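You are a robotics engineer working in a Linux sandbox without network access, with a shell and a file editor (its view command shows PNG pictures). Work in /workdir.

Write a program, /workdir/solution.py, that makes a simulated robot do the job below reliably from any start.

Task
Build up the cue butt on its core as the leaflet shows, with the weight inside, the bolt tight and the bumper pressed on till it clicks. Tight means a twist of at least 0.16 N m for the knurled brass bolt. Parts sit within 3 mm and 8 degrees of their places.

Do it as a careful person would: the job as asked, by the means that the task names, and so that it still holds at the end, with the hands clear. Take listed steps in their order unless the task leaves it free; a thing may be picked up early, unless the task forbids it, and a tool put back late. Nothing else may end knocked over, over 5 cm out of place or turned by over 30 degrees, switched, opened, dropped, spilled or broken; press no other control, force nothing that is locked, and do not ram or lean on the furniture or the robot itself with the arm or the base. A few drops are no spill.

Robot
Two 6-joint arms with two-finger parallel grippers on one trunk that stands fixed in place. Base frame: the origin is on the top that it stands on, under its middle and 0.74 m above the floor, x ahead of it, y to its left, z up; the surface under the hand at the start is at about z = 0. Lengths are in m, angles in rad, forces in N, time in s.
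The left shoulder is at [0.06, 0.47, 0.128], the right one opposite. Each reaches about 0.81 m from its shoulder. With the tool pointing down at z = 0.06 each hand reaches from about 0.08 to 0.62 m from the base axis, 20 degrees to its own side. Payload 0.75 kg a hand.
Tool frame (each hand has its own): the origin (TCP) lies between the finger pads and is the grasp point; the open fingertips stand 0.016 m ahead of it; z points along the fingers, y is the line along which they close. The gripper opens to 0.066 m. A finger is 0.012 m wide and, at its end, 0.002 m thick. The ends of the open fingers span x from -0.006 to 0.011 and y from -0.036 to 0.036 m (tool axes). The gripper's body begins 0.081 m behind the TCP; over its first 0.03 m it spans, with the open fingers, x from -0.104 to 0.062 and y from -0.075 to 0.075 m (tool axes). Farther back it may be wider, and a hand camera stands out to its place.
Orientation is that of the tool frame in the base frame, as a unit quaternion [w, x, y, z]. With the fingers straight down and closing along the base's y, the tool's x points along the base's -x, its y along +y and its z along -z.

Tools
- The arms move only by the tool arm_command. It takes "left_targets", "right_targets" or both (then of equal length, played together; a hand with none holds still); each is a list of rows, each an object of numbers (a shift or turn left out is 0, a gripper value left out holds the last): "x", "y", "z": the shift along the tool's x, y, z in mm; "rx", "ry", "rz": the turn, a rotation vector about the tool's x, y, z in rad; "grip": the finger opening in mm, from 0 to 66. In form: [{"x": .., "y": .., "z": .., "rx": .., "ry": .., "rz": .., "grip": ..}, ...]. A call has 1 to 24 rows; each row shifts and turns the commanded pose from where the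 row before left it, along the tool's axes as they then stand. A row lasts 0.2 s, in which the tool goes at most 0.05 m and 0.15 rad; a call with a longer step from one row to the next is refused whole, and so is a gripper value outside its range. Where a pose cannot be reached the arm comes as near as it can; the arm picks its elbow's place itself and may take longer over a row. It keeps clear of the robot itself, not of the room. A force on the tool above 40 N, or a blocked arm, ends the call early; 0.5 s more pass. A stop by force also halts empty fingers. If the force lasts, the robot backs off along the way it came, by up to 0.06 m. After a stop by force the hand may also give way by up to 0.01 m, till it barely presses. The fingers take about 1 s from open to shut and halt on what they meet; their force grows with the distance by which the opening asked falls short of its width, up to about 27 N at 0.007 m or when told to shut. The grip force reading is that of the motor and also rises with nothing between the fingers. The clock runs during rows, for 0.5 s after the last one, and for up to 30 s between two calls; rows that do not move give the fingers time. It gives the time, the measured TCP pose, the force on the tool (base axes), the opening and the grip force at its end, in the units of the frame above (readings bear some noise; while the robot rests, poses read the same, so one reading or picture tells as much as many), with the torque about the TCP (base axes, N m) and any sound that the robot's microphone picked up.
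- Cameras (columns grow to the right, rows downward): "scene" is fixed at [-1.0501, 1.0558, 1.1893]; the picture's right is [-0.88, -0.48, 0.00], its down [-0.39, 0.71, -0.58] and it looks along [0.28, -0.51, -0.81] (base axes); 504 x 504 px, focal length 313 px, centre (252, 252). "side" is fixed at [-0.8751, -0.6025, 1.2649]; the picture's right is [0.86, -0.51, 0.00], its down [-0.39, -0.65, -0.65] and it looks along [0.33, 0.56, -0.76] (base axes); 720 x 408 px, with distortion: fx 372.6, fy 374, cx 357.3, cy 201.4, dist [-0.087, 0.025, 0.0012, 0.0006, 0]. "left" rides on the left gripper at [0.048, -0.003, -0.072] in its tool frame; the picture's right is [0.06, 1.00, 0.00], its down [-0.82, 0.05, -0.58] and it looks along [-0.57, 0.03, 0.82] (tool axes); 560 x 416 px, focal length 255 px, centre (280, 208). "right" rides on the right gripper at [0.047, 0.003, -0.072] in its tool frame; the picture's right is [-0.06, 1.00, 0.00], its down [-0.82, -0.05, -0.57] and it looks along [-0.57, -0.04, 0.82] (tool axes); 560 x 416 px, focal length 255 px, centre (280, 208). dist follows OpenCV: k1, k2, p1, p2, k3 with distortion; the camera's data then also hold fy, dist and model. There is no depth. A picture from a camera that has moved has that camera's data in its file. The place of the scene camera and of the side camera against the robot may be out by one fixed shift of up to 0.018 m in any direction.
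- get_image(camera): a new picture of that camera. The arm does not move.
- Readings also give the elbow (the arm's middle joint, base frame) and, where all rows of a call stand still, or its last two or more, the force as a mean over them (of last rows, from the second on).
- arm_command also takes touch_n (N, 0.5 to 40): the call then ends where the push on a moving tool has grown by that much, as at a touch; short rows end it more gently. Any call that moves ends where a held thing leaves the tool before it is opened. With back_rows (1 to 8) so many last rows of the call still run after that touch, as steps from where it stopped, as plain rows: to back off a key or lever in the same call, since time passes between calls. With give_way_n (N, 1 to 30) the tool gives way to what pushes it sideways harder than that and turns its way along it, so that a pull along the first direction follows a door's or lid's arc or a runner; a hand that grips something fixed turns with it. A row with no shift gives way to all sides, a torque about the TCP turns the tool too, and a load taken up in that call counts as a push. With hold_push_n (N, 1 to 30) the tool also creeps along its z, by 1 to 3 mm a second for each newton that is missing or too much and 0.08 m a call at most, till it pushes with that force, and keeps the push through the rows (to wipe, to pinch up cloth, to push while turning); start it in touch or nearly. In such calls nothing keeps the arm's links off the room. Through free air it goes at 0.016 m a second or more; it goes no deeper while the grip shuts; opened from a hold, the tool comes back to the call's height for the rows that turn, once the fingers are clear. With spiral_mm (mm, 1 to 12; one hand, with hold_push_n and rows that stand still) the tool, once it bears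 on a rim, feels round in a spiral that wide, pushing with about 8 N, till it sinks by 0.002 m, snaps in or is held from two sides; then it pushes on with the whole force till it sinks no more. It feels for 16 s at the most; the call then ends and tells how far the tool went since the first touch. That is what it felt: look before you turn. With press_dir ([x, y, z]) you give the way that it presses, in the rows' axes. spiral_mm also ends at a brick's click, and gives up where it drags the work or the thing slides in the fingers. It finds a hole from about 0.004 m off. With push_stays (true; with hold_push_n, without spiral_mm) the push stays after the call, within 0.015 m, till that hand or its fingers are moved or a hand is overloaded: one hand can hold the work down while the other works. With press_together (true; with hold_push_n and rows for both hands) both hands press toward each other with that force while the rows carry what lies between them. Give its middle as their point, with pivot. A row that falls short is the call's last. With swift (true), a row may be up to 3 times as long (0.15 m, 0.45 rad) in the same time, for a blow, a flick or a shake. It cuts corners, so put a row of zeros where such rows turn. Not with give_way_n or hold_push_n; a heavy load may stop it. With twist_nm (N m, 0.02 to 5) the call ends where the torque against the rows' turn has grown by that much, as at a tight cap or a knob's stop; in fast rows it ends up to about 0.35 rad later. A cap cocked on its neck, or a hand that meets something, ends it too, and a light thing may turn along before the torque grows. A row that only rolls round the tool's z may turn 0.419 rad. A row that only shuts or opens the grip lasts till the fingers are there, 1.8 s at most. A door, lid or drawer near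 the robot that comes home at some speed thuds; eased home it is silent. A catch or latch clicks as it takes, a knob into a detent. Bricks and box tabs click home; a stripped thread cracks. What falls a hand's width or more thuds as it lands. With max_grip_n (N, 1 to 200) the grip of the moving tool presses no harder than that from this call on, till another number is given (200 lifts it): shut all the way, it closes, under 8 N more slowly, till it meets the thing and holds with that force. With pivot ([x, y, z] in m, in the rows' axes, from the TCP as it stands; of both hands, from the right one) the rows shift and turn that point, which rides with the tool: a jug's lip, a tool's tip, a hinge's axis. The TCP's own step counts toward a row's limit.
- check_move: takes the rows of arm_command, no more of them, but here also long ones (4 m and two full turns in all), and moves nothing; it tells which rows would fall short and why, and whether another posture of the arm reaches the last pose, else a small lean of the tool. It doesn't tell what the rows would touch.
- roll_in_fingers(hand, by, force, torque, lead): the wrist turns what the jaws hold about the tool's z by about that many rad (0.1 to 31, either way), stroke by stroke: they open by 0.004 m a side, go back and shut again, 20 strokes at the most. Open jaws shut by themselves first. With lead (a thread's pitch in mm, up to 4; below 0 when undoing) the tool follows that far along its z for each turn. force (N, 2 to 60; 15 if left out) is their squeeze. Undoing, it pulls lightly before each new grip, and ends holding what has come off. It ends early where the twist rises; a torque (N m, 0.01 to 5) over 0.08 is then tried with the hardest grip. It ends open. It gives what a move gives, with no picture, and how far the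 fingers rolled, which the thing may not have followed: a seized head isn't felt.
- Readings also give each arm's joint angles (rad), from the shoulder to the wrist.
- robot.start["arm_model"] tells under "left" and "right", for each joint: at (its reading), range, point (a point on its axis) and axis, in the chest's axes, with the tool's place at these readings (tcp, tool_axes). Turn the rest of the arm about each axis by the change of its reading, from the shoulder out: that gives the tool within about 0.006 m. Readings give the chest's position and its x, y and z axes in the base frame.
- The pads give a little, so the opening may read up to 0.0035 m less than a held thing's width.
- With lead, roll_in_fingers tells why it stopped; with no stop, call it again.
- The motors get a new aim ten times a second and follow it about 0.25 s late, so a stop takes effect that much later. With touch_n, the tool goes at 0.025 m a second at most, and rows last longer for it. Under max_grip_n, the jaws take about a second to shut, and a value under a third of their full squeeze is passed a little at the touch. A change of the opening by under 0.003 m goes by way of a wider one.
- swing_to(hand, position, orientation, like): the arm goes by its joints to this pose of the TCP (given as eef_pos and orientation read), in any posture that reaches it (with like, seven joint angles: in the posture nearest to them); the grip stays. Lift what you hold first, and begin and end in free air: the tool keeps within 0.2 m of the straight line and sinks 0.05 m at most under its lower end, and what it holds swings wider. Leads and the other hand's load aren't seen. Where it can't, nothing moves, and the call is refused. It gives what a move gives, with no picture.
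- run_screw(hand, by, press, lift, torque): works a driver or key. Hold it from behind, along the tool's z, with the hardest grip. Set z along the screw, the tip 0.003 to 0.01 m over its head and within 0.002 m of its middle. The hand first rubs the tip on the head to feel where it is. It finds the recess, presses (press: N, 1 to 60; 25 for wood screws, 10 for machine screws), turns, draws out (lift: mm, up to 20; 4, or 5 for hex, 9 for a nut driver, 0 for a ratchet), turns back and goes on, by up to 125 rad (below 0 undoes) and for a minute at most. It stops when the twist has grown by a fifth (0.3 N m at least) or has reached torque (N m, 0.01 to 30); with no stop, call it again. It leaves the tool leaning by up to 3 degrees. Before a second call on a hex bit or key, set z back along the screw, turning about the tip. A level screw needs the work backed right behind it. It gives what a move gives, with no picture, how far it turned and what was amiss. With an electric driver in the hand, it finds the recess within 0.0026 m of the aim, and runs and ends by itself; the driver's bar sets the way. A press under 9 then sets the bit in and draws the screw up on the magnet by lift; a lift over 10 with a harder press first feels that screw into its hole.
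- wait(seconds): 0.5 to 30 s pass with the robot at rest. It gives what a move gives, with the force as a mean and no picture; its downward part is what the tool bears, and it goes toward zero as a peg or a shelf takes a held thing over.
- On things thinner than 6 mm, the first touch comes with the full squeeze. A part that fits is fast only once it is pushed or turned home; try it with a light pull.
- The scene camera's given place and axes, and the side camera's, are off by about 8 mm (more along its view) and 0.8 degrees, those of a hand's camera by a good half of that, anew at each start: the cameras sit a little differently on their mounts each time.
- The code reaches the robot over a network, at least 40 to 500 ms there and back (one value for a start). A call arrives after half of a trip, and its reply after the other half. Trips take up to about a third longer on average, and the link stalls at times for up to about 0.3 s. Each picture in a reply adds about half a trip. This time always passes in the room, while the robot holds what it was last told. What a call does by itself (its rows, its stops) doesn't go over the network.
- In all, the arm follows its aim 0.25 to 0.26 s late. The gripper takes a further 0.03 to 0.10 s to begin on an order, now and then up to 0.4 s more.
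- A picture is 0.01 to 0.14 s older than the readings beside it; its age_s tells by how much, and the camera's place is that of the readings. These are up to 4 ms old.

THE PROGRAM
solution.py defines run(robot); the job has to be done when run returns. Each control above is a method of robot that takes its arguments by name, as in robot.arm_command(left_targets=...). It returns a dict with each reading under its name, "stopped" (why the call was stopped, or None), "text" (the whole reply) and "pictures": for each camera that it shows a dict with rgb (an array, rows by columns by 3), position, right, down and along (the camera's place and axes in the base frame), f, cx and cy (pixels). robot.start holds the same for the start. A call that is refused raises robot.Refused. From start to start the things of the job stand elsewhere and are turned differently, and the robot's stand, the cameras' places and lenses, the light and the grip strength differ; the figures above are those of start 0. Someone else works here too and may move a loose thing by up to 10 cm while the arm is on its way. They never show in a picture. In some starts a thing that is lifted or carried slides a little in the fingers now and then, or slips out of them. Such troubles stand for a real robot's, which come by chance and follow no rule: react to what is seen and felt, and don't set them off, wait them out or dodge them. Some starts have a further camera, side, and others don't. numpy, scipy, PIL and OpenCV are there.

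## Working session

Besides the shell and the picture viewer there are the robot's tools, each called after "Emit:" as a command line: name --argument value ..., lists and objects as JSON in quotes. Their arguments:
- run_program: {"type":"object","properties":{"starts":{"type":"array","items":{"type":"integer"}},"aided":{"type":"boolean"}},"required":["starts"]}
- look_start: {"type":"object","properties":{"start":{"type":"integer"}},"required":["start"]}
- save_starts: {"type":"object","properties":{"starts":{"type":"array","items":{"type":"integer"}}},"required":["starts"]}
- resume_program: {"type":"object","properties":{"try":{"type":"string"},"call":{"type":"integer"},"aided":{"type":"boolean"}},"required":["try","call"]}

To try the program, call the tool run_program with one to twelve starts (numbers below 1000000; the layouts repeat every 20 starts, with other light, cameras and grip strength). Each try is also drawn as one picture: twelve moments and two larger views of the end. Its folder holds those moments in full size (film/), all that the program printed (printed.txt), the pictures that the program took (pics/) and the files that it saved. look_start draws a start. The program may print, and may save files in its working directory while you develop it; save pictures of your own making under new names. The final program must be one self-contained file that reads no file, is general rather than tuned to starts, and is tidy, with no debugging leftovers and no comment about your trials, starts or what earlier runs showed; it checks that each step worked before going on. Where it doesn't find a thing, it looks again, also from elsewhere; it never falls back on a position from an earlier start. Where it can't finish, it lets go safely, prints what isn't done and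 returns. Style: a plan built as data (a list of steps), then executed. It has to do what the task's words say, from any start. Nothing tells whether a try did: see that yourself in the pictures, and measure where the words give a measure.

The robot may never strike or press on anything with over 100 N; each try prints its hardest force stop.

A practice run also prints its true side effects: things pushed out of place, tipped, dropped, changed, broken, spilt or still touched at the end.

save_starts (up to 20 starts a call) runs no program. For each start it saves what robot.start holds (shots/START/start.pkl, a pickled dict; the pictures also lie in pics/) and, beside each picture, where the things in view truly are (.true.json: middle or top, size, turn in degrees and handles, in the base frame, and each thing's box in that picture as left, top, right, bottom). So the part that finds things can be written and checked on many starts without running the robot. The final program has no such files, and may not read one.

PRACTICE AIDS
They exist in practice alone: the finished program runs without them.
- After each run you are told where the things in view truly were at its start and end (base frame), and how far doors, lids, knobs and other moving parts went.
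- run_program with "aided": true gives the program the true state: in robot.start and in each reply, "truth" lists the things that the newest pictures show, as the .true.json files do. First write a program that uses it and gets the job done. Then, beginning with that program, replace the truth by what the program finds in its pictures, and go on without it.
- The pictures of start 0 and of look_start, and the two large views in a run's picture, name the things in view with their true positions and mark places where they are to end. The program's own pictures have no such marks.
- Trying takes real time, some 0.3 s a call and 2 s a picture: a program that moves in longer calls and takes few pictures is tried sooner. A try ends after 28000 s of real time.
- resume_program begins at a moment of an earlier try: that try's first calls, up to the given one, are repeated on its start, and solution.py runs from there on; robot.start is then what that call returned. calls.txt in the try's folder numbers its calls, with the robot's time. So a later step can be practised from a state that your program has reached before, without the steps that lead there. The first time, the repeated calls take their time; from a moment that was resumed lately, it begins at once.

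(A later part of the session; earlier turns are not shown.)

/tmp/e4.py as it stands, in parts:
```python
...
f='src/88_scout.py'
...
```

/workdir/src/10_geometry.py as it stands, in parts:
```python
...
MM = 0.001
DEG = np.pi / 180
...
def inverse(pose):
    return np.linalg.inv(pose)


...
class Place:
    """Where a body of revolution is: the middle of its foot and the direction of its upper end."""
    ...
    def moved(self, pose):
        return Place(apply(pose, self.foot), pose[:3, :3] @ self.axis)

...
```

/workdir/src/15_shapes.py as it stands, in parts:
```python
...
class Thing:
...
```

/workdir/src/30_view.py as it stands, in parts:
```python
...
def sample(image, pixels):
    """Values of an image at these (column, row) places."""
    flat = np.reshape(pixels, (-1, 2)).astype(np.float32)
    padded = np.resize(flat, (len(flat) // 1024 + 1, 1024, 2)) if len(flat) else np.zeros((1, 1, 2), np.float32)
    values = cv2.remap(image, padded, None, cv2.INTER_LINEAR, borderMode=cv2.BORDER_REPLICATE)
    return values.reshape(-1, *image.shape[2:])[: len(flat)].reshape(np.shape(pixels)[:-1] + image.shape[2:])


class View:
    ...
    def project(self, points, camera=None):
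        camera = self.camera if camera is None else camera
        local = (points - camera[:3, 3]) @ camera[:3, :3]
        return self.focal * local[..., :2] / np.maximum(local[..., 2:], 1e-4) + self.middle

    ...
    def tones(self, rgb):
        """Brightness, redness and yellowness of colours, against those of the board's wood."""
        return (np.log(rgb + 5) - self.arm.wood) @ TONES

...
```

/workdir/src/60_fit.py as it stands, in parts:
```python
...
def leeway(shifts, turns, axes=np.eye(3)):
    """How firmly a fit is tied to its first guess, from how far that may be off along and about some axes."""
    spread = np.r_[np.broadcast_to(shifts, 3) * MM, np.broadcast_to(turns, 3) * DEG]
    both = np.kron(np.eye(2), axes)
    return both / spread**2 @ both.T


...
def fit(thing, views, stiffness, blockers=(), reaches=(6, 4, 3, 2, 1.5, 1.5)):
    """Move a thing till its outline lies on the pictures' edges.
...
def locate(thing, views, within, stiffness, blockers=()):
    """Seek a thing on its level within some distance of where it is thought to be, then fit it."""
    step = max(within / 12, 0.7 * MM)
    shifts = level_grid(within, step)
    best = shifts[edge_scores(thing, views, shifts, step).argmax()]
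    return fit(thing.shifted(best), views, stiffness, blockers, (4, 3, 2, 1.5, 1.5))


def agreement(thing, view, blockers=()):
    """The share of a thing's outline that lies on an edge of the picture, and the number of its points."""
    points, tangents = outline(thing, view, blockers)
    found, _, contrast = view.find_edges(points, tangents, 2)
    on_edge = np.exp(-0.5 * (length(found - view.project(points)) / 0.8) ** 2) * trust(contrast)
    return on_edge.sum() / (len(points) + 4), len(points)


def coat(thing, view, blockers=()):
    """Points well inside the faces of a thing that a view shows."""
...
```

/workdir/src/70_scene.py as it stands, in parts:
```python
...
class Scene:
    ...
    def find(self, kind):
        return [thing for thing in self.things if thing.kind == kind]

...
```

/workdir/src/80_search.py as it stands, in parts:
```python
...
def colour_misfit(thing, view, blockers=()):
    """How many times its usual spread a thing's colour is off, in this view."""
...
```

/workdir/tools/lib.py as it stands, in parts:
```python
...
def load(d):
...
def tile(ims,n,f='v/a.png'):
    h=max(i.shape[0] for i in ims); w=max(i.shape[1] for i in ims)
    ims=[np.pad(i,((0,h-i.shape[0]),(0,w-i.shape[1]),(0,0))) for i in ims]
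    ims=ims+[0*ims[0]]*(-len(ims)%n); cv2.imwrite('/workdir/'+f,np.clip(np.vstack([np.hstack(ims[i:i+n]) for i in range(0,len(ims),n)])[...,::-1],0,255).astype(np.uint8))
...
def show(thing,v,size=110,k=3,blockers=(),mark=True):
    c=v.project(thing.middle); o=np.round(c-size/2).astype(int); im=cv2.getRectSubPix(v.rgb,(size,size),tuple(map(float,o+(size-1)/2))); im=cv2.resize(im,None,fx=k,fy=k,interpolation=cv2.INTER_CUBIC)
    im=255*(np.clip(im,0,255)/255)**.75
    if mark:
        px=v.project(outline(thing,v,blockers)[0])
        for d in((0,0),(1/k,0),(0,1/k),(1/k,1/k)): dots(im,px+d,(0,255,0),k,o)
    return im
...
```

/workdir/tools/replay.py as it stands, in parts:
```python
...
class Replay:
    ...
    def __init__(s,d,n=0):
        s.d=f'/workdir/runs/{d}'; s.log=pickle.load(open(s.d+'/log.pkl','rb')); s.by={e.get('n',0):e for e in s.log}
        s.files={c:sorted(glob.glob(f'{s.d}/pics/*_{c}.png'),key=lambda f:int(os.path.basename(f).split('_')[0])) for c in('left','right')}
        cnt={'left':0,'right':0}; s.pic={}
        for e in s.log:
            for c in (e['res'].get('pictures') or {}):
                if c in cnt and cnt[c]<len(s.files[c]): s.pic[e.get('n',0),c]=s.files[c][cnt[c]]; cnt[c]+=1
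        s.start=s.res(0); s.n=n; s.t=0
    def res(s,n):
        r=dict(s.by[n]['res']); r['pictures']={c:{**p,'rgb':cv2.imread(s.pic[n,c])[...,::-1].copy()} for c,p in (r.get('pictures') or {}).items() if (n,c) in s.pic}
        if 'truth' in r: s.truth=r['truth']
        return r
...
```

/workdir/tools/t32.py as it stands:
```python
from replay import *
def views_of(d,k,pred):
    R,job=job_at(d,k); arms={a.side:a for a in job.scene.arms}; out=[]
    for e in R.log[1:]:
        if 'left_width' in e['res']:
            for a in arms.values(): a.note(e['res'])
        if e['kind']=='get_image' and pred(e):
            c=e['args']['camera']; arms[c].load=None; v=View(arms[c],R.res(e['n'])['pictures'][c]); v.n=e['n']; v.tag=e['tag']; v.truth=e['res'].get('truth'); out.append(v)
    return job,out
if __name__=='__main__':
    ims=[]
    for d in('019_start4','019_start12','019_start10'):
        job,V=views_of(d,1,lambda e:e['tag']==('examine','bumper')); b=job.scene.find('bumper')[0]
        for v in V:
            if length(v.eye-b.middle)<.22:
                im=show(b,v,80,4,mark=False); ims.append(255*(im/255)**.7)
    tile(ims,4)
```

```bash
cd /workdir; sec(){ awk "/==== STEP $2 /{p=1} /==== STEP $(($2+1)) /{p=0} p" runs/020_start$1/notes.txt | grep -v " spot \| cup " | cut -c1-${4:-230} | head -${3:-30}; }; echo "--3"; sec 3 10; echo "--13"; sec 13 10 22; echo "--8"; sec 8 4 40
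```

```text
--3
367 ==== STEP 10 lower the weight into the core t 919.20
367 pick weight right 1.11 [-0.2 0.4 -0.9] 24.00
370 hover [-0.4 1.6 0.1] (0.66 37) 0.61 err[6 3 -0]T0
373 hover [-0.4 1.6 -0.1] (0.58 38) 0.52 err[6 3 -0]T0
374 at [1.1 -0.2 -0.8]
375 shut [1.1 -0.0 -0.7] 8.60 33.30
377 load [-4.7 0.0 19.1] [-0.7 -0.1 -0.0] [30.3 -0.2] (0.55 16) slid [-2.0 -0.2 1.7] [31.0 -0.6] (0.62 17) 8.60 err[6 3 -0]T1
382 load [-4.7 0.0 19.1] [0.9 -0.2 0.1] [27.2 -0.6] (0.63 18) slid [9.1 0.1 6.7] [49.8 0.5] (0.38 47) 8.60 err[4 1 -1]T2
384 load [-4.7 0.0 19.1] [0.4 -0.2 0.2] [28.7 -0.3] (0.55 14) slid [0.7 -0.3 0.6] [26.2 0.6] (0.61 18) 8.60 err[4 -0 -1]T1
384 holder [0.6 -0.6 0.1] (0.88 90) (0.82 112)
384 top [0.0 -0.0 -0.3] (0.83 28) (0.83 31) [0.2 -0.1 -0.4] (0.73 54) (0.70 54) err[2 1 -0]T0
390 load [-4.7 0.0 19.1] [-0.7 -0.1 0.0] [30.8 -0.3] (0.51 18) slid [1.9 -0.4 0.9] [22.9 1.1] (0.64 19) 8.60 err[2 1 -1]T1
390 SLID
390 over [4.0 -1.8 4.1] 6.49 true[0 0 5]T1
395 load [-2.8 -0.4 20.0] [0.6 -0.2 0.0] [21.8 1.3] (0.68 19) slid [-0.3 -0.5 2.0] [21.8 0.9] (0.63 20) 8.60 err[5 -0 -1]T6
395 over [1.4 -0.3 5.1] 1.35 true[-2 1 7]T6
398 load [-2.8 -0.4 20.0] [-0.2 0.0 -0.0] [23.7 0.8] (0.54 19) slid [1.5 -0.2 -0.6] [21.1 0.5] (0.68 20) 8.60 err[4 0 -2]T8
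398 SLID
398 over [0.8 -0.5 5.7] 1.17 true[-2 1 7]T8
400 load [-1.3 -0.6 19.4] [0.4 0.1 0.2] [21.8 0.7] (0.63 16) slid [0.9 0.2 -0.1] [21.3 0.6] (0.67 13) 8.60 err[6 -1 -2]T12
400 in 10.00 [3.1 -1.8 -3.7] 0.35 true[-1 0 -1]T12
401 lowered 20.00 40.00 [5.0 -2.3 -10.7]
405 holder [-0.6 0.9 -1.1] (0.74 145)
405 scan weight -2:0.22 0:0.30 2:0.44 4:0.18 6:0.14 14:0.23 9:0.22 true[106 -142 -180]T90
--13
336 ==== STEP 10 lower the weight into the core t 917.40
336 pick weight right -1.20 [0.1 0.3 -1.0] 24.00
341 hover [-1.0 1.5 -2.7] (0.53 62) 0.53 err[-4 -1 -3]T90
345 hover [-0.9 2.1 -1.9] (0.38 76) 0.31 err[-4 -0 -2]T90
346 at [-2.8 -1.0 -5.2]
347 shut [-0.9 -1.8 -4.0] 8.80 25.60
349 load [-8.7 -0.0 18.5] [1.2 -0.1 -0.8] [57.1 0.3] (0.64 57) slid [-0.1 0.1 2.3] [57.2 0.5] (0.62 59) 8.80 err[-3 -0 -1]T90
352 load [-8.7 -0.0 18.5] [0.9 0.0 -0.7] [57.2 0.1] (0.62 56) slid [1.6 0.0 -1.9] [57.1 0.1] (0.71 56) 8.80 err[-1 0 -1]T1
354 load [-8.7 -0.0 18.5] [0.9 0.0 -0.8] [57.2 0.1] (0.59 57) slid [1.7 0.0 -2.3] [57.1 0.2] (0.70 56) 8.80 err[-0 -0 -1]T2
354 SLID
354 holder [-0.7 2.0 -1.1] (0.71 136) (0.74 41)
354 top [-0.0 -0.0 0.0] (0.76 28) (0.78 32) [-0.2 0.1 1.3] (0.70 51) (0.65 61) err[-4 2 1]T0
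362 load [-7.0 0.0 16.2] [0.4 -0.1 -0.6] [57.0 0.4] (0.70 57) slid [1.0 -0.1 -1.8] [56.9 0.2] (0.75 57) 8.80 err[-3 1 1]T1
362 over [-1.5 0.5 5.2] 0.50 true[-3 1 7]T1
365 load [-7.0 0.0 16.2] [0.4 -0.1 -0.7] [57.0 0.4] (0.71 57) slid [0.9 -0.1 -1.7] [57.0 0.3] (0.73 56) 8.80 err[-3 0 0]T1
365 over [0.1 0.2 4.7] 0.27 true[-1 1 7]T1
367 load [-7.0 0.0 16.2] [0.6 -0.3 0.0] [56.8 0.9] (0.67 36) slid [-2.0 0.4 7.7] [56.8 -1.0] (0.46 33) 8.80 err[-2 1 1]T1
367 in 10.00 [2.2 -0.3 -10.4] 2.17 true[0 0 -10]T1
368 lowered 18.00 40.00 [0.8 0.4 -20.7]
374 holder [1.8 -2.3 -0.4] (0.77 172)
374 scan weight -2:0.50 -0:0.51 2:0.25 4:0.25 6:0.33 8:0.36 22:0.32 true[0 0 -55]T0
374 SETBACK lower the weight into the core Setback('the weight has stuck on its way')
--8
352 ==== STEP 4 slide part 4, a sleeve, onto the core t 1324.50
352 pick sleeve left 1.05 [-0.0 -0.8 -0.6] 44.90
355 hover [-0.3 -1.2 0.6] (0.70 110) 0.41 err[5 -1 1]T90
358 hover [-0.2 -0.6 0.9] (0.66 115) 0.34 err[5 -0 1]T90
359 at [0.2 -0.4 1.1]
360 shut [0.2 -0.7 1.4] 29.30 18.40
362 load [-4.8 0.0 11.0] [0.3 -0.1 -0.6] [38.1 -0.1] (0.41 68) slid [0.0 -0.1 -1.0] [38.8 0.0] (0.54 86) 29.30 err[5 1 3]T90
362 SLID
365 load [-4.8 -0.1 10.1] [-1.1 -0.3 1.0] [38.9 0.7] (0.70 85) slid [-1.7 0.3 2.5] [38.4 -0.8] (0.69 73) 29.30 err[7 1 1]T5
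367 load [-4.8 -0.1 10.1] [-1.1 0.1 1.5] [38.3 -0.3] (0.78 68) slid [-1.6 0.1 2.3] [38.6 -0.4] (0.76 86) 29.30 err[6 2 1]T5
367 holder [0.4 0.1 1.1] (0.79 125) (0.70 187)
367 top [-0.1 0.0 0.4] (0.63 44) (0.65 44) [-0.0 0.0 0.1] (0.64 61) (0.70 61) err[5 0 1]T0
372 load [-4.8 -0.1 10.1] [-0.9 0.0 1.7] [37.9 -0.1] (0.80 67) slid [-1.7 0.6 2.2] [38.8 -1.6] (0.70 88) 29.30 err[6 1 2]T5
372 over [-0.5 -0.2 4.8] 0.58 true[-2 -1 4]T5
374 load [-4.8 -0.1 10.1] [1.0 0.1 -0.9] [39.1 -0.3] (0.26 90) slid [3.2 -0.1 8.1] [30.5 0.2] (0.30 73) 29.30 err[6 1 3]T4
374 in 10.00 [-3.2 -2.9 1.5] 0.66 true[-5 -4 -1]T4
376 load [-4.8 -0.1 10.1] [-2.0 0.1 -0.3] [42.5 -0.2] (0.30 97) slid [-0.5 0.1 1.1] [47.7 -0.4] (0.30 112) 29.30 err[7 1 -0]T11
376 in 17.00 [-2.4 -2.9 -3.7] 4.81 true[-6 -5 -3]T11
377 SETBACK slide part 4, a sleeve, onto the core Setback('the left arm stopped short (stopped in row 15 (left hand): the held thing left the tool; the commanded pose is now the measured one)')
383 holder [-0.4 0.3 0.8] (0.65 250)
383 scan sleeve -2:-0.11 -0:-0.10 2:-0.00 3:-0.03 6:-0.09 38:-0.05 42:-0.06 true[-657 -122 -924]T90
```

```bash
cd /workdir; cat > tools/t42.py <<'EOF'
# crops about the fingertips: t42.py run n...
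from replay import *
R=Replay(sys.argv[1]); ims=[]
for n in map(int,sys.argv[2:]):
    for c,p in R.res(n)['pictures'].items():
        im=cv2.resize(p['rgb'][100:330,165:395],None,fx=1.7,fy=1.7,interpolation=cv2.INTER_CUBIC); im=255*(im/255.)**.8
        ims.append(cv2.putText(np.ascontiguousarray(im),str(n),(5,20),0,.7,(255,255,0),2))
tile(ims,3)
EOF
python tools/t42.py 020_start3 377 384 390 395 398 400; cp v/a.png v/a1.png; python tools/t42.py 020_start8 362 367 372 374 376 383; cp v/a.png v/a2.png
```

```text
(no output)
```

View /workdir/v/a1.png

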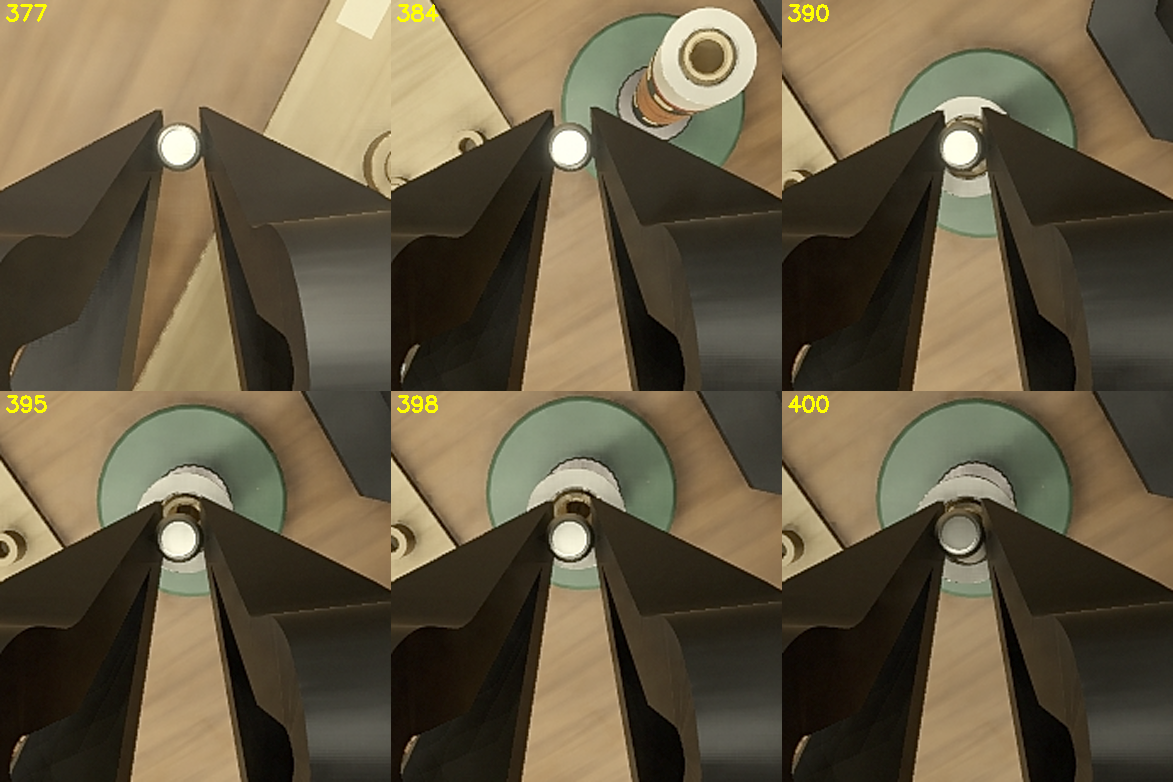

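View /workdir/v/a2.png

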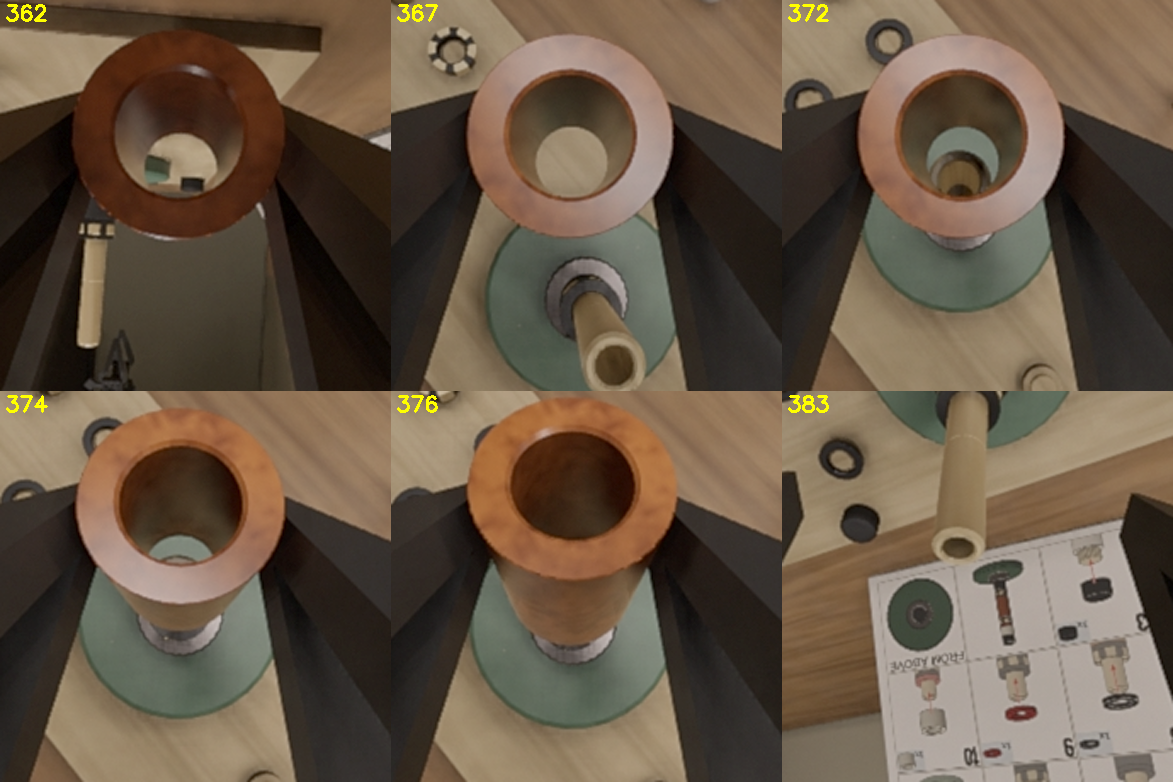

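```bash
cd /workdir; cat > /tmp/t.py <<'EOF'
import sys; sys.path.insert(0,'/workdir/tools')
from t32 import *
job,V=views_of('020_start8',4,lambda e:361<e['n']<377)
sc=job.scene; ims=[]
for v in V:
    o=[o for o in v.truth if 'sleeve' in o['name']][0]; print(v.n,v.tag,{k:o[k] for k in o if k not in('name','box')}, 'hand z',v.hand[:3,2],'x',v.hand[:3,0])
    if v.n>362:
        h=fit(sc.holder,[v],leeway(5,3)); print('  holder',h.place.foot/MM,h.place.axis/DEG,agreement(h,v))
    for ang in (34,38,42,46,50):
        a=ang*DEG; s=Thing('sleeve',Place(np.array([-4.8,0,10])*MM-25*MM*np.array([np.sin(a),0,-np.cos(a)]),np.array([np.sin(a),0,-np.cos(a)]))).moved(v.hand)
        s=fit(s,[v],leeway((3,.5,3),(2,8,2),v.hand[:3,:3])); own=s.moved(inverse(v.hand)); print('   ',ang,own.middle/MM,'%.1f'%(np.arcsin(own.place.axis[0])/DEG),s.place.axis/DEG,'%.2f %d'%agreement(s,v))
        if ang==42: ims.append(show(s,v,170,2))
tile(ims,3)
EOF
python /tmp/t.py
```

```text
362 ('held', 'sleeve') {'centre': [0.389, 0.343, 0.047], 'size': [0.03, 0.03, 0.05], 'yaw': -1.0, 'tilt': 90, 'foot_top_z': [0.027, 0.068]} hand z [-0.02 -0.77 -0.64] x [ 0.02  0.64 -0.77]
    34 [-1.8  -0.12  8.63] 33.1 [ 1.73 56.87  6.79] 0.23 66
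    38 [ 1.5  -0.   14.32] 21.9 [ 1.24 54.46 17.75] 0.23 68
    42 [-4.75  0.12  9.74] 42.9 [ 0.89 57.21 -3.04] 0.46 87
    46 [-4.9  -0.13  9.52] 43.6 [ 1.58 57.16 -3.65] 0.49 89
    50 [-3.95  0.44  8.74] 49.1 [ 1.33 56.54 -9.16] 0.15 102
365 ('core', 'sleeve') {'centre': [0.276, 0.022, 0.211], 'size': [0.03, 0.03, 0.05], 'yaw': 75.0, 'tilt': 5, 'foot_top_z': [0.184, 0.238]} hand z [-0.47 -0.48 -0.74] x [-0.52 -0.53  0.67]
  holder [313.84  38.47   9.86] [-0.28  0.27 57.29] (np.float64(0.7642925944051474), 170)
    34 [-2.34 -0.02  9.49] 32.5 [ 6.77  7.06 56.45] 0.34 67
    38 [-5.61  0.09 14.24] 38.0 [ 3.35  2.82 57.13] 0.66 71
    42 [-5.68  0.07 14.89] 37.4 [ 3.71  3.26 57.08] 0.45 71
    46 [-6.54 -0.41 11.67] 43.5 [-1.4  -0.22 57.28] 0.73 88
    50 [-1.11  0.07  5.68] 48.6 [-5.51 -3.27 56.94] 0.21 99
367 ('core', 'sleeve') {'centre': [0.282, -0.009, 0.211], 'size': [0.03, 0.03, 0.05], 'yaw': 75.0, 'tilt': 5, 'foot_top_z': [0.184, 0.238]} hand z [-0.48 -0.47 -0.74] x [-0.51 -0.53  0.68]
  holder [313.47  39.28   9.25] [-0.28  0.08 57.3 ] (np.float64(0.7116397466815293), 199)
    34 [-2.69 -0.04  8.13] 34.6 [ 6.16  5.17 56.73] 0.32 65
    38 [-5.8   0.19 14.6 ] 38.0 [ 4.33  2.16 57.09] 0.50 69
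    42 [-5.8   0.22 14.63] 38.0 [ 4.4   2.15 57.09] 0.49 70
    46 [-6.21 -0.2  11.89] 42.6 [ 0.44 -0.37 57.29] 0.81 88
    50 [-1.53 -0.01  5.87] 47.1 [-3.06 -3.23 57.12] 0.17 101
372 ('over', 'sleeve') {'centre': [0.306, 0.038, 0.204], 'size': [0.03, 0.03, 0.05], 'yaw': 75.0, 'tilt': 5, 'foot_top_z': [0.178, 0.231]} hand z [-0.47 -0.48 -0.74] x [-0.53 -0.52  0.67]
  holder [314.06  39.4    7.21] [-0.45 -0.16 57.29] (np.float64(0.4342467735960812), 150)
    34 [-2.14 -0.07 11.19] 30.7 [ 7.61  8.13 56.2 ] 0.35 66
    38 [-6.21  0.42 11.36] 42.9 [ 0.07 -1.48 57.28] 0.74 87
    42 [-5.71  0.02 14.47] 38.0 [ 2.8   2.75 57.16] 0.57 70
    46 [-6.55 -0.07 11.12] 44.3 [-1.73 -1.61 57.25] 0.69 93
    50 [-3.53 -0.2   7.78] 47.0 [-5.11 -2.18 57.03] 0.25 98
374 ('in', 'sleeve') {'centre': [0.303, 0.035, 0.199], 'size': [0.03, 0.03, 0.05], 'yaw': 75.0, 'tilt': 4, 'foot_top_z': [0.172, 0.225]} hand z [-0.47 -0.49 -0.73] x [-0.53 -0.51  0.68]
  holder [313.78  39.21   9.12] [-0.56 -0.22 57.29] (np.float64(0.4509226491456121), 136)
    34 [-9.25 -0.31  8.13] 46.3 [-3.61 -1.42 57.16] 0.24 86
    38 [-8.48 -0.1   8.34] 47.2 [-4.15 -2.06 57.11] 0.24 92
    42 [-0.55  0.02 11.39] 32.9 [ 6.4   7.53 56.44] 0.34 69
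    46 [-4.24  0.02 10.72] 46.6 [-3.15 -2.2  57.17] 0.35 101
    50 [-5.14 -0.14 12.38] 48.1 [-4.49 -3.09 57.04] 0.60 107
376 ('in', 'sleeve') {'centre': [0.302, 0.034, 0.197], 'size': [0.03, 0.03, 0.05], 'yaw': 76.0, 'tilt': 11, 'foot_top_z': [0.169, 0.226]} hand z [-0.48 -0.49 -0.73] x [-0.53 -0.5   0.69]
  holder [313.82  38.92  10.29] [-0.05  0.11 57.3 ] (np.float64(0.3686787639471442), 128)
    34 [-2.84 -0.02 12.48] 27.3 [10.31 12.09 55.05] 0.09 66
    38 [-4.06 -0.01 11.99] 33.0 [ 6.28  8.21 56.36] 0.15 65
    42 [-8.46 -0.42  7.32] 53.9 [-8.92 -5.96 56.28] 0.13 101
    46 [-5.68  0.09  9.15] 48.7 [-4.79 -2.87 57.02] 0.29 101
    50 [-3.14  0.03  7.91] 51.2 [-6.4  -4.69 56.74] 0.43 101
```

View /workdir/v/a.png

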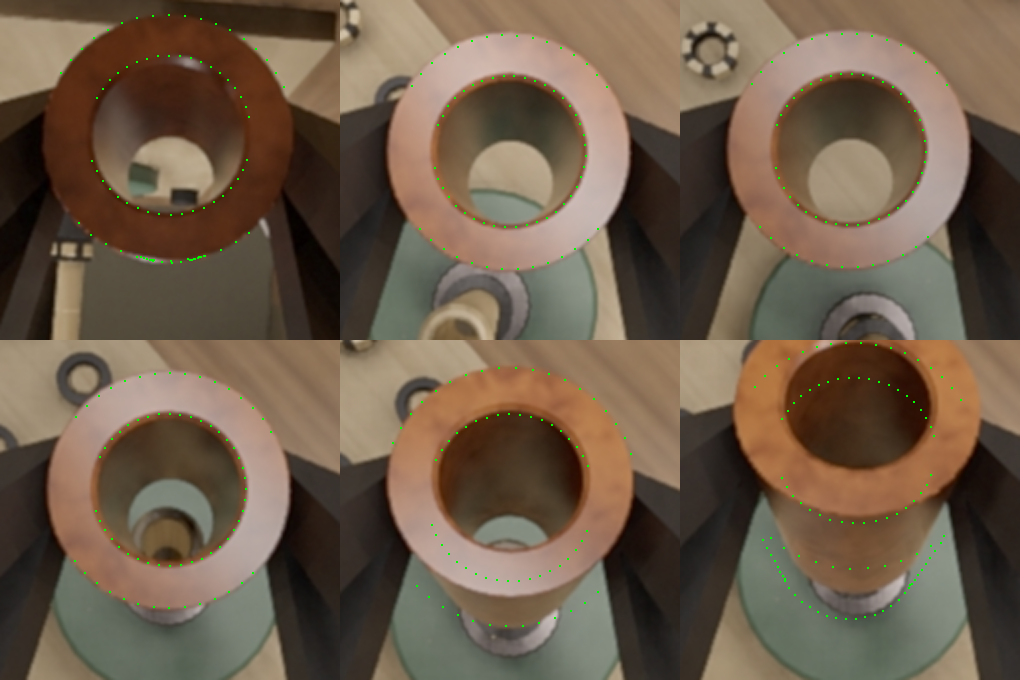

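```bash
cd /workdir; cat > /tmp/t.py <<'EOF'
import pickle,glob,re,collections
for d in sorted(glob.glob('runs/020_*')):
    log=pickle.load(open(d+'/log.pkl','rb')); steps=[(int(l.split()[0]),l.split()[3]) for l in open(d+'/notes.txt') if '==== STEP' in l]
    out=[]
    for e in log[1:]:
        h=e['res'].get('heard')
        if h: out.append('%d(s%s):%s'%(e['n'],[s for n,s in steps if n<e['n']][-1],str(h)[:50]))
    print(d,out[:12])
sc=collections.defaultdict(list)
for d in sorted(glob.glob('runs/020_*')):
    for l in open(d+'/notes.txt'):
        if ' scan ' in l:
            kind=l.split('scan ')[1].split(' -')[0]; v=[(int(a),float(b)) for a,b in re.findall(r'(-?\d+):(-?[\d.]+)',l)]
            sc[kind].append((max([b for a,b in v if abs(a)<3],default=0),max([b for a,b in v if a>5],default=0),d[14:]))
for k,v in sc.items(): print(k,len(v),'home',*['%.2f(%s)'%(a,c) for a,b,c in sorted(v)[:7]],'| other',*['%.2f/%.2f(%s)'%(b,a,c) for a,b,c in sorted(v,key=lambda x:x[0]-x[1])[:4]])
EOF
python /tmp/t.py
```

```text
runs/020_start1 ['678(s13):snap']
runs/020_start13 []
runs/020_start14 []
runs/020_start15 []
runs/020_start16 []
runs/020_start17 ['626(s13):snap']
runs/020_start18 []
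runs/020_start19 []
runs/020_start3 ['402(s10):thud', '656(s13):snap']
runs/020_start4 ['765(s13):snap']
runs/020_start7 ['1535(s13):snap']
runs/020_start8 ['377(s4):thud', '378(s4):thud, thud']
black ring 48 home -0.10(8) -0.03(8) 0.39(13) 0.40(18) 0.41(18) 0.43(15) 0.43(1) | other 0.00/-0.10(8) 0.39/0.39(13) -0.11/-0.03(8) 0.29/0.40(18)
checked ring 24 home 0.04(8) 0.53(4) 0.56(15) 0.60(3) 0.63(7) 0.63(13) 0.64(18) | other 0.18/0.04(8) 0.49/0.53(4) 0.49/0.56(15) 0.53/0.64(14)
sleeve 12 home -0.00(8) 0.63(18) 0.64(7) 0.65(1) 0.68(16) 0.69(3) 0.71(4) | other -0.05/-0.00(8) 0.42/0.65(1) 0.38/0.64(7) 0.36/0.63(18)
red ring 12 home -0.15(8) 0.58(17) 0.59(1) 0.60(18) 0.62(7) 0.63(3) 0.63(14) | other -0.10/-0.15(8) 0.37/0.63(14) 0.32/0.59(1) 0.42/0.70(19)
cap 12 home -0.35(8) 0.83(18) 0.84(15) 0.86(7) 0.86(13) 0.88(3) 0.88(14) | other -0.41/-0.35(8) 0.45/0.89(19) 0.37/0.83(18) 0.36/0.88(4)
weight 11 home 0.36(7) 0.42(1) 0.43(16) 0.43(17) 0.44(3) 0.44(4) 0.46(14) | other 0.35/0.36(7) 0.40/0.43(17) 0.41/0.44(4) 0.36/0.42(1)
bolt 8 home 0.56(16) 0.60(17) 0.65(7) 0.66(4) 0.68(18) 0.71(1) 0.72(3) | other 0.27/0.56(16) 0.30/0.66(4) 0.25/0.68(18) 0.21/0.72(3)
bumper 5 home 0.63(7) 0.65(3) 0.66(1) 0.67(17) 0.69(4) | other 0.25/0.66(1) 0.18/0.63(7) 0.21/0.67(17) 0.15/0.65(3)
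```

```bash
cd /workdir; sec(){ awk "/==== STEP $2 /{p=1} /==== STEP $(($2+1)) /{p=0} p" runs/020_start$1/notes.txt | grep -v " spot \| cup \| load \|SLID" | cut -c1-${4:-200} | head -${3:-30}; }; echo "--7"; sec 7 13 60; echo "--14"; sec 14 10 30;  echo "--18"; sec 18 11 24; grep "==== STEP [01] " runs/020_start*/notes.txt | grep "STEP 1" | cut -c1-100
```

```text
--7
1366 ==== STEP 13 press the bumper on t 4171.60
1366 pick bumper right 1.58 [-0.6 0.2 -0.8] 44.40
1371 hover [-0.9 0.6 -0.4] (0.54 114) 0.41 err[-1 0 -3]T22
1374 hover [0.1 0.5 0.1] (0.47 130) 0.30 err[-0 -0 -3]T22
1375 at [0.2 -0.3 -0.3]
1376 shut [0.6 0.2 1.0] 28.90 27.30
1383 holder [0.3 -2.9 0.4] (0.58 161) (0.56 114)
1383 top [-0.0 -0.0 0.0] (0.52 92) (0.51 95) [0.0 0.0 -0.1] (0.47 52) (0.49 54) err[2 -2 0]T0
1383 SETBACK press the bumper on Setback('the right arm cannot follow a straight line there')
1393 holder [-0.6 1.5 1.3] (0.72 172) (0.74 176)
1393 top [0.0 0.0 0.3] (0.66 88) (0.61 88) [0.0 -0.0 0.0] (0.62 50) (0.59 48) err[0 -0 2]T0
1401 over [-1.6 0.1 3.2] 0.79 true[-5 -2 17]T29
1408 over [8.2 -0.1 6.7] 0.72 true[5 -3 20]T31
1415 over [-5.0 1.2 1.5] 0.51 true[-8 -2 15]T29
1417 in 10.00 [-1.0 -0.3 -2.8] 0.94 true[-3 -4 10]T30
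1419 in 17.00 [-0.9 0.2 -5.4] 1.53 true[-4 -4 8]T31
1420 press 19.00 [-0.8 0.0 -5.5] 
1421 press 27.00 [-0.3 0.6 -6.1] 
1422 press 38.00 [0.6 1.5 -7.7] 
1422 SETBACK press the bumper on Setback('the bumper did not click')
1431 holder [2.3 2.4 1.7] (0.71 193) (0.71 189)
1431 top [0.0 0.1 0.1] (0.67 87) (0.60 91) [0.0 -0.0 -0.0] (0.61 50) (0.53 48) err[-0 0 2]T0
1436 over [0.2 -0.2 4.0] 0.33 true[-2 -1 17]T14
1438 in 10.00 [0.2 0.0 -6.0] 0.49 true[-2 -1 7]T15
1439 press 19.00 [0.1 0.0 -7.0] 
1440 press 27.00 [0.1 0.2 -8.1] 
1441 press 38.00 [0.2 0.4 -8.5] 
1441 SETBACK press the bumper on Setback('the bumper did not click')
1450 holder [0.8 0.5 2.1] (0.64 190) (0.65 176)
1450 top [-0.0 0.0 0.4] (0.58 86) (0.52 91) [0.1 -0.0 -0.0] (0.54 50) (0.50 50) err[-0 -0 2]T0
1457 over [-0.3 -0.5 3.8] 0.27 true[-2 -1 18]T11
1459 in 10.00 [0.4 0.1 -7.3] 0.65 true[-1 -1 7]T11
1460 press 19.00 [0.5 0.3 -8.7] 
1461 press 27.00 [0.3 0.5 -9.3] 
1462 press 38.00 [0.2 0.6 -9.6] 
1462 SETBACK press the bumper on Setback('the bumper did not click')
1472 holder [0.8 -0.1 1.3] (0.69 151) (0.63 169)
1472 top [-0.1 -0.2 0.3] (0.62 88) (0.52 93) [0.0 -0.2 -0.3] (0.71 50) (0.45 48) err[-0 -1 1]T0
1472 SETBACK press the bumper on Setback('the right arm cannot follow a straight line there')
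1491 examined bumper [66.7 -259.7 5.6] bumper 0.69 0.38 err[-4 2 -3]T0
1491 pick bumper right 1.49 [-0.2 -0.3 -0.9] 44.40
1494 hover [-7.6 8.3 0.0] (0.00 82) -0.22 err[27 92 -3]T0
1494 SETBACK press the bumper on Setback('the bumper is no longer where it was')
1509 examined bumper [27.9 -343.8 5.4] bumper 0.60 0.59 err[-4 -1 -5]T0
1509 pick bumper right -0.80 [0.1 -0.3 -0.9] 44.40
1511 hover [-0.2 2.2 4.0] (0.60 82) 0.57 err[-4 2 -1]T0
1514 hover [-0.2 2.3 5.8] (0.52 96) 0.51 err[-4 2 0]T0
1515 at [0.8 0.2 0.0]
1516 shut [0.9 0.3 0.7] 29.80 28.60
1524 holder [0.8 -0.2 0.8] (0.72 159) (0.64 175)
1524 top [-0.1 -0.3 0.3] (0.65 86) (0.56 91) [0.0 -0.1 0.2] (0.71 48) (0.48 48) err[-0 -1 1]T0
1531 over [-0.6 0.5 4.9] 3.48 true[-1 1 20]T1
1533 in 10.00 [0.2 0.4 -9.9] 4.11 true[0 0 5]T1
1534 press 19.00 [0.2 -0.1 -11.6] 
1535 press 27.00 [-0.4 -0.0 -12.6] snap
1541 holder [0.8 0.6 1.8] (0.57 206)
1541 scan bumper -2:0.63 -1:0.62 1:0.32 4:0.31 5:0.28 8:0.18 10:0.11 true[0 0 2]T0
--14
352 ==== STEP 10 lower the weight into the core t 889.10
352 pick weight right -0.48 [-0.0 -0.0 -1.0] 24.00
355 hover [-3.3 -0.8 -1.9] (0.40 66) 0.40 err[5 -3 -3]T90
359 hover [-3.2 -0.7 -0.3] (0.29 82) 0.13 err[5 -3 -1]T90
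359 SETBACK lower the weight into the core Setback('the weight is no longer where it was')
373 examined weight [442.2 -134.9 4.6] weight 0.48 91.03 err[7 -3 1]T90
373 pick weight right -0.21 [-0.0 0.0 -1.0] 24.00
375 hover [-2.2 0.3 -2.3] (0.53 60) 0.50 err[5 -3 -2]T90
377 hover [-1.6 -0.1 -0.5] (0.32 72) 0.25 err[5 -3 0]T90
377 SETBACK lower the weight into the core Setback('the weight is no longer where it was')
391 examined weight [441.9 -135.5 5.3] bolt 0.32 69.92 err[11 80 -6]T0
395 examined weight [398.7 -108.6 24.7] bolt 0.30 159.59 err[-23 103 9]T0
405 examined weight [412.6 -122.3 9.2] bolt 0.32 86.91 err[-18 96 7]T0
422 examined weight [508.0 -170.6 14.0] weight 0.34 63.59 err[76 -37 7]T90
427 examined weight [197.3 -488.3 19.3] bolt 0.20 65.66 err[-241 -270 -7]T0
451 examined weight [225.3 -508.9 17.5] weight -0.06 0.01 err[-201 -366 14]T90
474 examined weight [403.0 -111.3 13.7] bolt 0.28 0.18 err[-28 106 7]T0
479 examined weight [203.0 -506.0 19.0] weight 0.12 75.96 err[-247 -357 5]T90
484 examined weight [208.2 -208.2 4.7] bolt 0.21 93.95 err[-207 -11 1]T0
499 examined weight [419.7 -211.0 7.5] bolt 0.36 3.52 err[4 -3 1]T0
514 examined weight [251.7 -14.8 20.2] bolt 0.24 66.89 err[-170 204 6]T0
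528 examined weight [413.7 -214.5 20.0] weight 0.37 89.66 err[-23 -78 5]T90
534 examined weight [-53.9 -279.4 16.6] bolt 0.22 71.69 err[-466 -77 -6]T0
540 examined weight [395.0 -232.7 14.2] weight 0.36 88.25 err[-37 -92 5]T90
553 examined weight [395.5 -93.3 27.4] bolt 0.33 165.06 err[-26 105 10]T0
558 examined weight [-54.9 -229.0 16.6] bolt 0.18 87.69 err[-468 -34 -5]T0
563 examined weight [-54.9 -153.0 16.7] weight 0.20 86.58 err[-478 -9 17]T90
574 examined weight [-34.3 -178.4 17.1] bolt 0.21 67.97 err[-454 37 -8]T0
579 examined weight [-50.2 -294.2 18.8] bolt 0.18 81.98 err[-467 -75 -1]T0
579 SETBACK lower the weight into the core Setback('the weight was not found')
--18
484 ==== STEP 11 stand the bolt in the core t 1308.00
484 pick bolt right 0.12 [0.0 0.3 -1.0] 38.00
487 hover [0.5 0.4 0.2] (0.52 109) 0.44 err[-1 1 -1]T90
489 hover [0.5 0.5 0.0] (0.36 126) 0.23 err[-0 1 -1]T90
489 SETBACK stand the bolt in the core Setback('the bolt is no longer where it was')
503 examined bolt [430.3 -190.7 11.2] bolt 0.44 90.31 err[-1 1 -1]T90
503 pick bolt right 0.12 [-0.0 0.3 -1.0] 38.00
505 hover [0.6 -0.8 -0.0] (0.48 106) 0.41 err[-1 0 -1]T90
510 hover [0.4 -0.8 0.5] (0.35 126) 0.23 err[-1 0 -0]T90
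510 SETBACK stand the bolt in the core Setback('the bolt is no longer where it was')
524 examined bolt [423.1 -195.7 11.6] bolt 0.30 88.15 err[-1 0 0]T90
528 examined bolt [387.2 -100.9 28.8] bolt 0.40 71.34 err[-38 92 8]T90
539 examined bolt [292.0 -26.6 19.1] bolt 0.18 67.74 err[-128 165 5]T90
543 examined bolt [268.1 -199.0 22.8] bolt 0.24 0.28 err[-168 -9 8]T90
575 examined bolt [57.2 -106.1 14.8] bolt -0.04 0.00 err[-372 91 1]T90
582 examined bolt [83.0 -80.8 14.9] bolt -0.05 0.00 err[-339 122 1]T90
597 examined bolt [588.0 -173.7 9.8] bolt 0.17 114.57 err[146 15 15]T90
613 examined bolt [39.7 -82.0 14.8] bolt -0.07 0.00 err[-400 123 1]T90
634 examined bolt [-35.0 -49.2 11.3] bolt 0.17 72.95 err[-455 134 -6]T90
640 examined bolt [-62.2 -71.3 11.8] bolt 0.21 112.97 err[-491 123 2]T90
652 examined bolt [430.0 -185.9 14.1] bolt 0.29 95.38 err[-9 8 -7]T90
663 examined bolt [-73.1 -138.4 14.9] bolt 0.21 115.70 err[-491 40 -1]T90
667 examined bolt [-60.3 -318.7 16.6] bolt 0.07 82.83 err[-483 -140 -4]T90
671 examined bolt [-58.3 -112.8 10.1] bolt 0.20 69.26 err[-480 76 2]T90
runs/020_start1/notes.txt:87 ==== STEP 1 slide part 1, a black ring, onto the core t 320.70
runs/020_start13/notes.txt:90 ==== STEP 1 slide part 1, a black ring, onto the core t 315.50
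runs/020_start14/notes.txt:82 ==== STEP 1 slide part 1, a black ring, onto the core t 267.40
runs/020_start15/notes.txt:85 ==== STEP 1 slide part 1, a black ring, onto the core t 271.00
runs/020_start16/notes.txt:91 ==== STEP 1 slide part 1, a black ring, onto the core t 289.80
runs/020_start17/notes.txt:83 ==== STEP 1 slide part 1, a black ring, onto the core t 284.40
runs/020_start18/notes.txt:190 ==== STEP 1 slide part 1, a black ring, onto the core t 690.40
runs/020_start19/notes.txt:78 ==== STEP 1 slide part 1, a black ring, onto the core t 260.60
runs/020_start3/notes.txt:103 ==== STEP 1 slide part 1, a black ring, onto the core t 342.60
runs/020_start4/notes.txt:92 ==== STEP 1 slide part 1, a black ring, onto the core t 298.90
runs/020_start7/notes.txt:462 ==== STEP 1 slide part 1, a black ring, onto the core t 1641.70
runs/020_start8/notes.txt:273 ==== STEP 1 slide part 1, a black ring, onto the core t 1111.90
```

```bash
cd /workdir; awk "/==== STEP 13 /{p=1} p" runs/020_start7/notes.txt | grep " load \|SLID" | cut -c1-200 | head -16;  python tools/t42.py 020_start7 1374 1378 1383 1401 1408 1419; cp v/a.png v/a1.png; cat > /tmp/t.py <<'EOF'
import sys; sys.path.insert(0,'/workdir/tools')
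from t32 import *
ims=[]
for d,k,kind,ns in (('020_start18',11,'bolt',(487,489,524)),('020_start14',10,'weight',(355,359,391))):
    job,V=views_of(d,k,lambda e:e['n'] in ns); t=job.scene.find(kind)[0]
    for v in V:
        f=locate(t,[v],.008,leeway((5,5,3),5)); print(v.n,agreement(f,v),colour_misfit(f,v),np.median(v.tones(sample(v.rgb,v.project(coat(f,v)))),axis=0),f.place.tilt/DEG); ims.append(show(f,v,120,3))
tile(ims,3)
EOF
python /tmp/t.py
```

```text
1378 load [2.7 -0.0 8.8] [0.1 0.0 -0.9] [-19.5 -0.3] (0.37 78) slid [-5.6 0.3 -5.1] [-40.6 0.6] (0.38 112) 28.90 err[1 0 -2]T23
1381 load [2.7 -0.0 8.8] [0.2 0.0 -0.7] [-19.5 -0.1] (0.38 78) slid [3.1 -0.1 -2.2] [16.1 -0.8] (0.55 77) 28.90 err[3 -3 0]T7
1381 SLID
1383 load [5.7 -0.1 6.7] [-0.2 0.0 -0.0] [17.8 -0.7] (0.56 72) slid [-0.0 0.0 -0.3] [17.9 -0.8] (0.54 72) 28.90 err[2 -5 -0]T8
1388 load [5.7 -0.1 6.7] [-0.2 -0.0 -0.0] [17.8 -0.7] (0.55 72) slid [-0.0 -0.0 -0.3] [17.8 -0.7] (0.54 72) 28.90 err[2 -6 0]T8
1391 load [5.7 -0.1 6.7] [-0.0 0.0 -0.1] [17.7 -0.7] (0.54 72) slid [0.1 -0.0 -0.5] [17.8 -1.0] (0.55 71) 28.90 err[3 1 3]T30
1393 load [5.7 -0.1 6.7] [0.0 0.0 -0.2] [17.1 -0.7] (0.59 74) slid [0.3 -0.0 -0.5] [16.9 -0.1] (0.58 75) 28.90 err[3 1 3]T30
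1401 load [5.7 -0.1 6.7] [-0.1 0.0 0.0] [17.7 -1.0] (0.57 72) slid [-0.0 -0.0 -0.2] [17.9 -0.2] (0.56 71) 28.90 err[4 1 2]T29
1408 load [5.7 -0.1 6.7] [-0.1 0.0 -0.0] [17.6 -1.2] (0.59 71) slid [0.4 -0.1 -0.4] [15.3 -0.3] (0.55 79) 28.90 err[3 1 2]T31
1415 load [5.7 -0.1 6.7] [-0.1 -0.0 -0.0] [17.7 -1.1] (0.57 72) slid [0.0 0.0 -0.3] [17.9 -0.5] (0.53 72) 28.90 err[3 1 2]T29
1417 load [5.7 -0.1 6.7] [-0.1 0.0 0.0] [17.7 -0.8] (0.57 72) slid [0.0 0.0 -0.3] [17.7 -1.4] (0.56 70) 28.90 err[2 1 3]T30
1419 load [5.7 -0.1 6.7] [-0.1 0.0 0.0] [17.7 -0.9] (0.57 73) slid [-0.0 -0.0 -0.2] [17.9 -1.0] (0.56 71) 28.90 err[3 2 2]T31
1427 load [5.7 -0.1 6.7] [-0.0 0.1 -0.8] [17.3 -0.6] (0.51 75) slid [0.6 0.1 -1.8] [17.1 -1.4] (0.58 76) 28.80 err[3 1 1]T15
1429 load [5.7 -0.1 6.7] [0.1 0.1 -1.0] [17.2 -0.7] (0.47 74) slid [0.7 0.0 -2.1] [17.3 -0.8] (0.62 73) 28.80 err[2 1 2]T14
1429 SLID
1431 load [6.4 -0.0 4.6] [-0.0 -0.0 -0.0] [17.2 -0.9] (0.61 73) slid [-0.0 -0.0 0.0] [17.2 -0.8] (0.58 74) 28.80 err[3 1 4]T14
487 (np.float64(0.5152889688913155), 109) 2.2525314008002337 [-0.78  0.11  0.25] 88.82345669264205
489 (np.float64(0.3688214835960977), 126) 2.8276671446433874 [-0.89  0.14  0.29] 89.03748315672546
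524 (np.float64(0.424642851494356), 96) 2.217716408312601 [-0.84  0.11  0.21] 88.52588027904616
355 (np.float64(0.4032932563135376), 66) 1.4126659355481574 [-0.48 -0.01 -0.06] 82.89977765870512
359 (np.float64(0.5847098818734545), 83) 2.4484726895066586 [-0.83  0.05  0.03] 87.96687678395851
391 (np.float64(0.6059472543369577), 50) 1.091973861020432 [-0.32 -0.03 -0.07] 91.66739679989904
```

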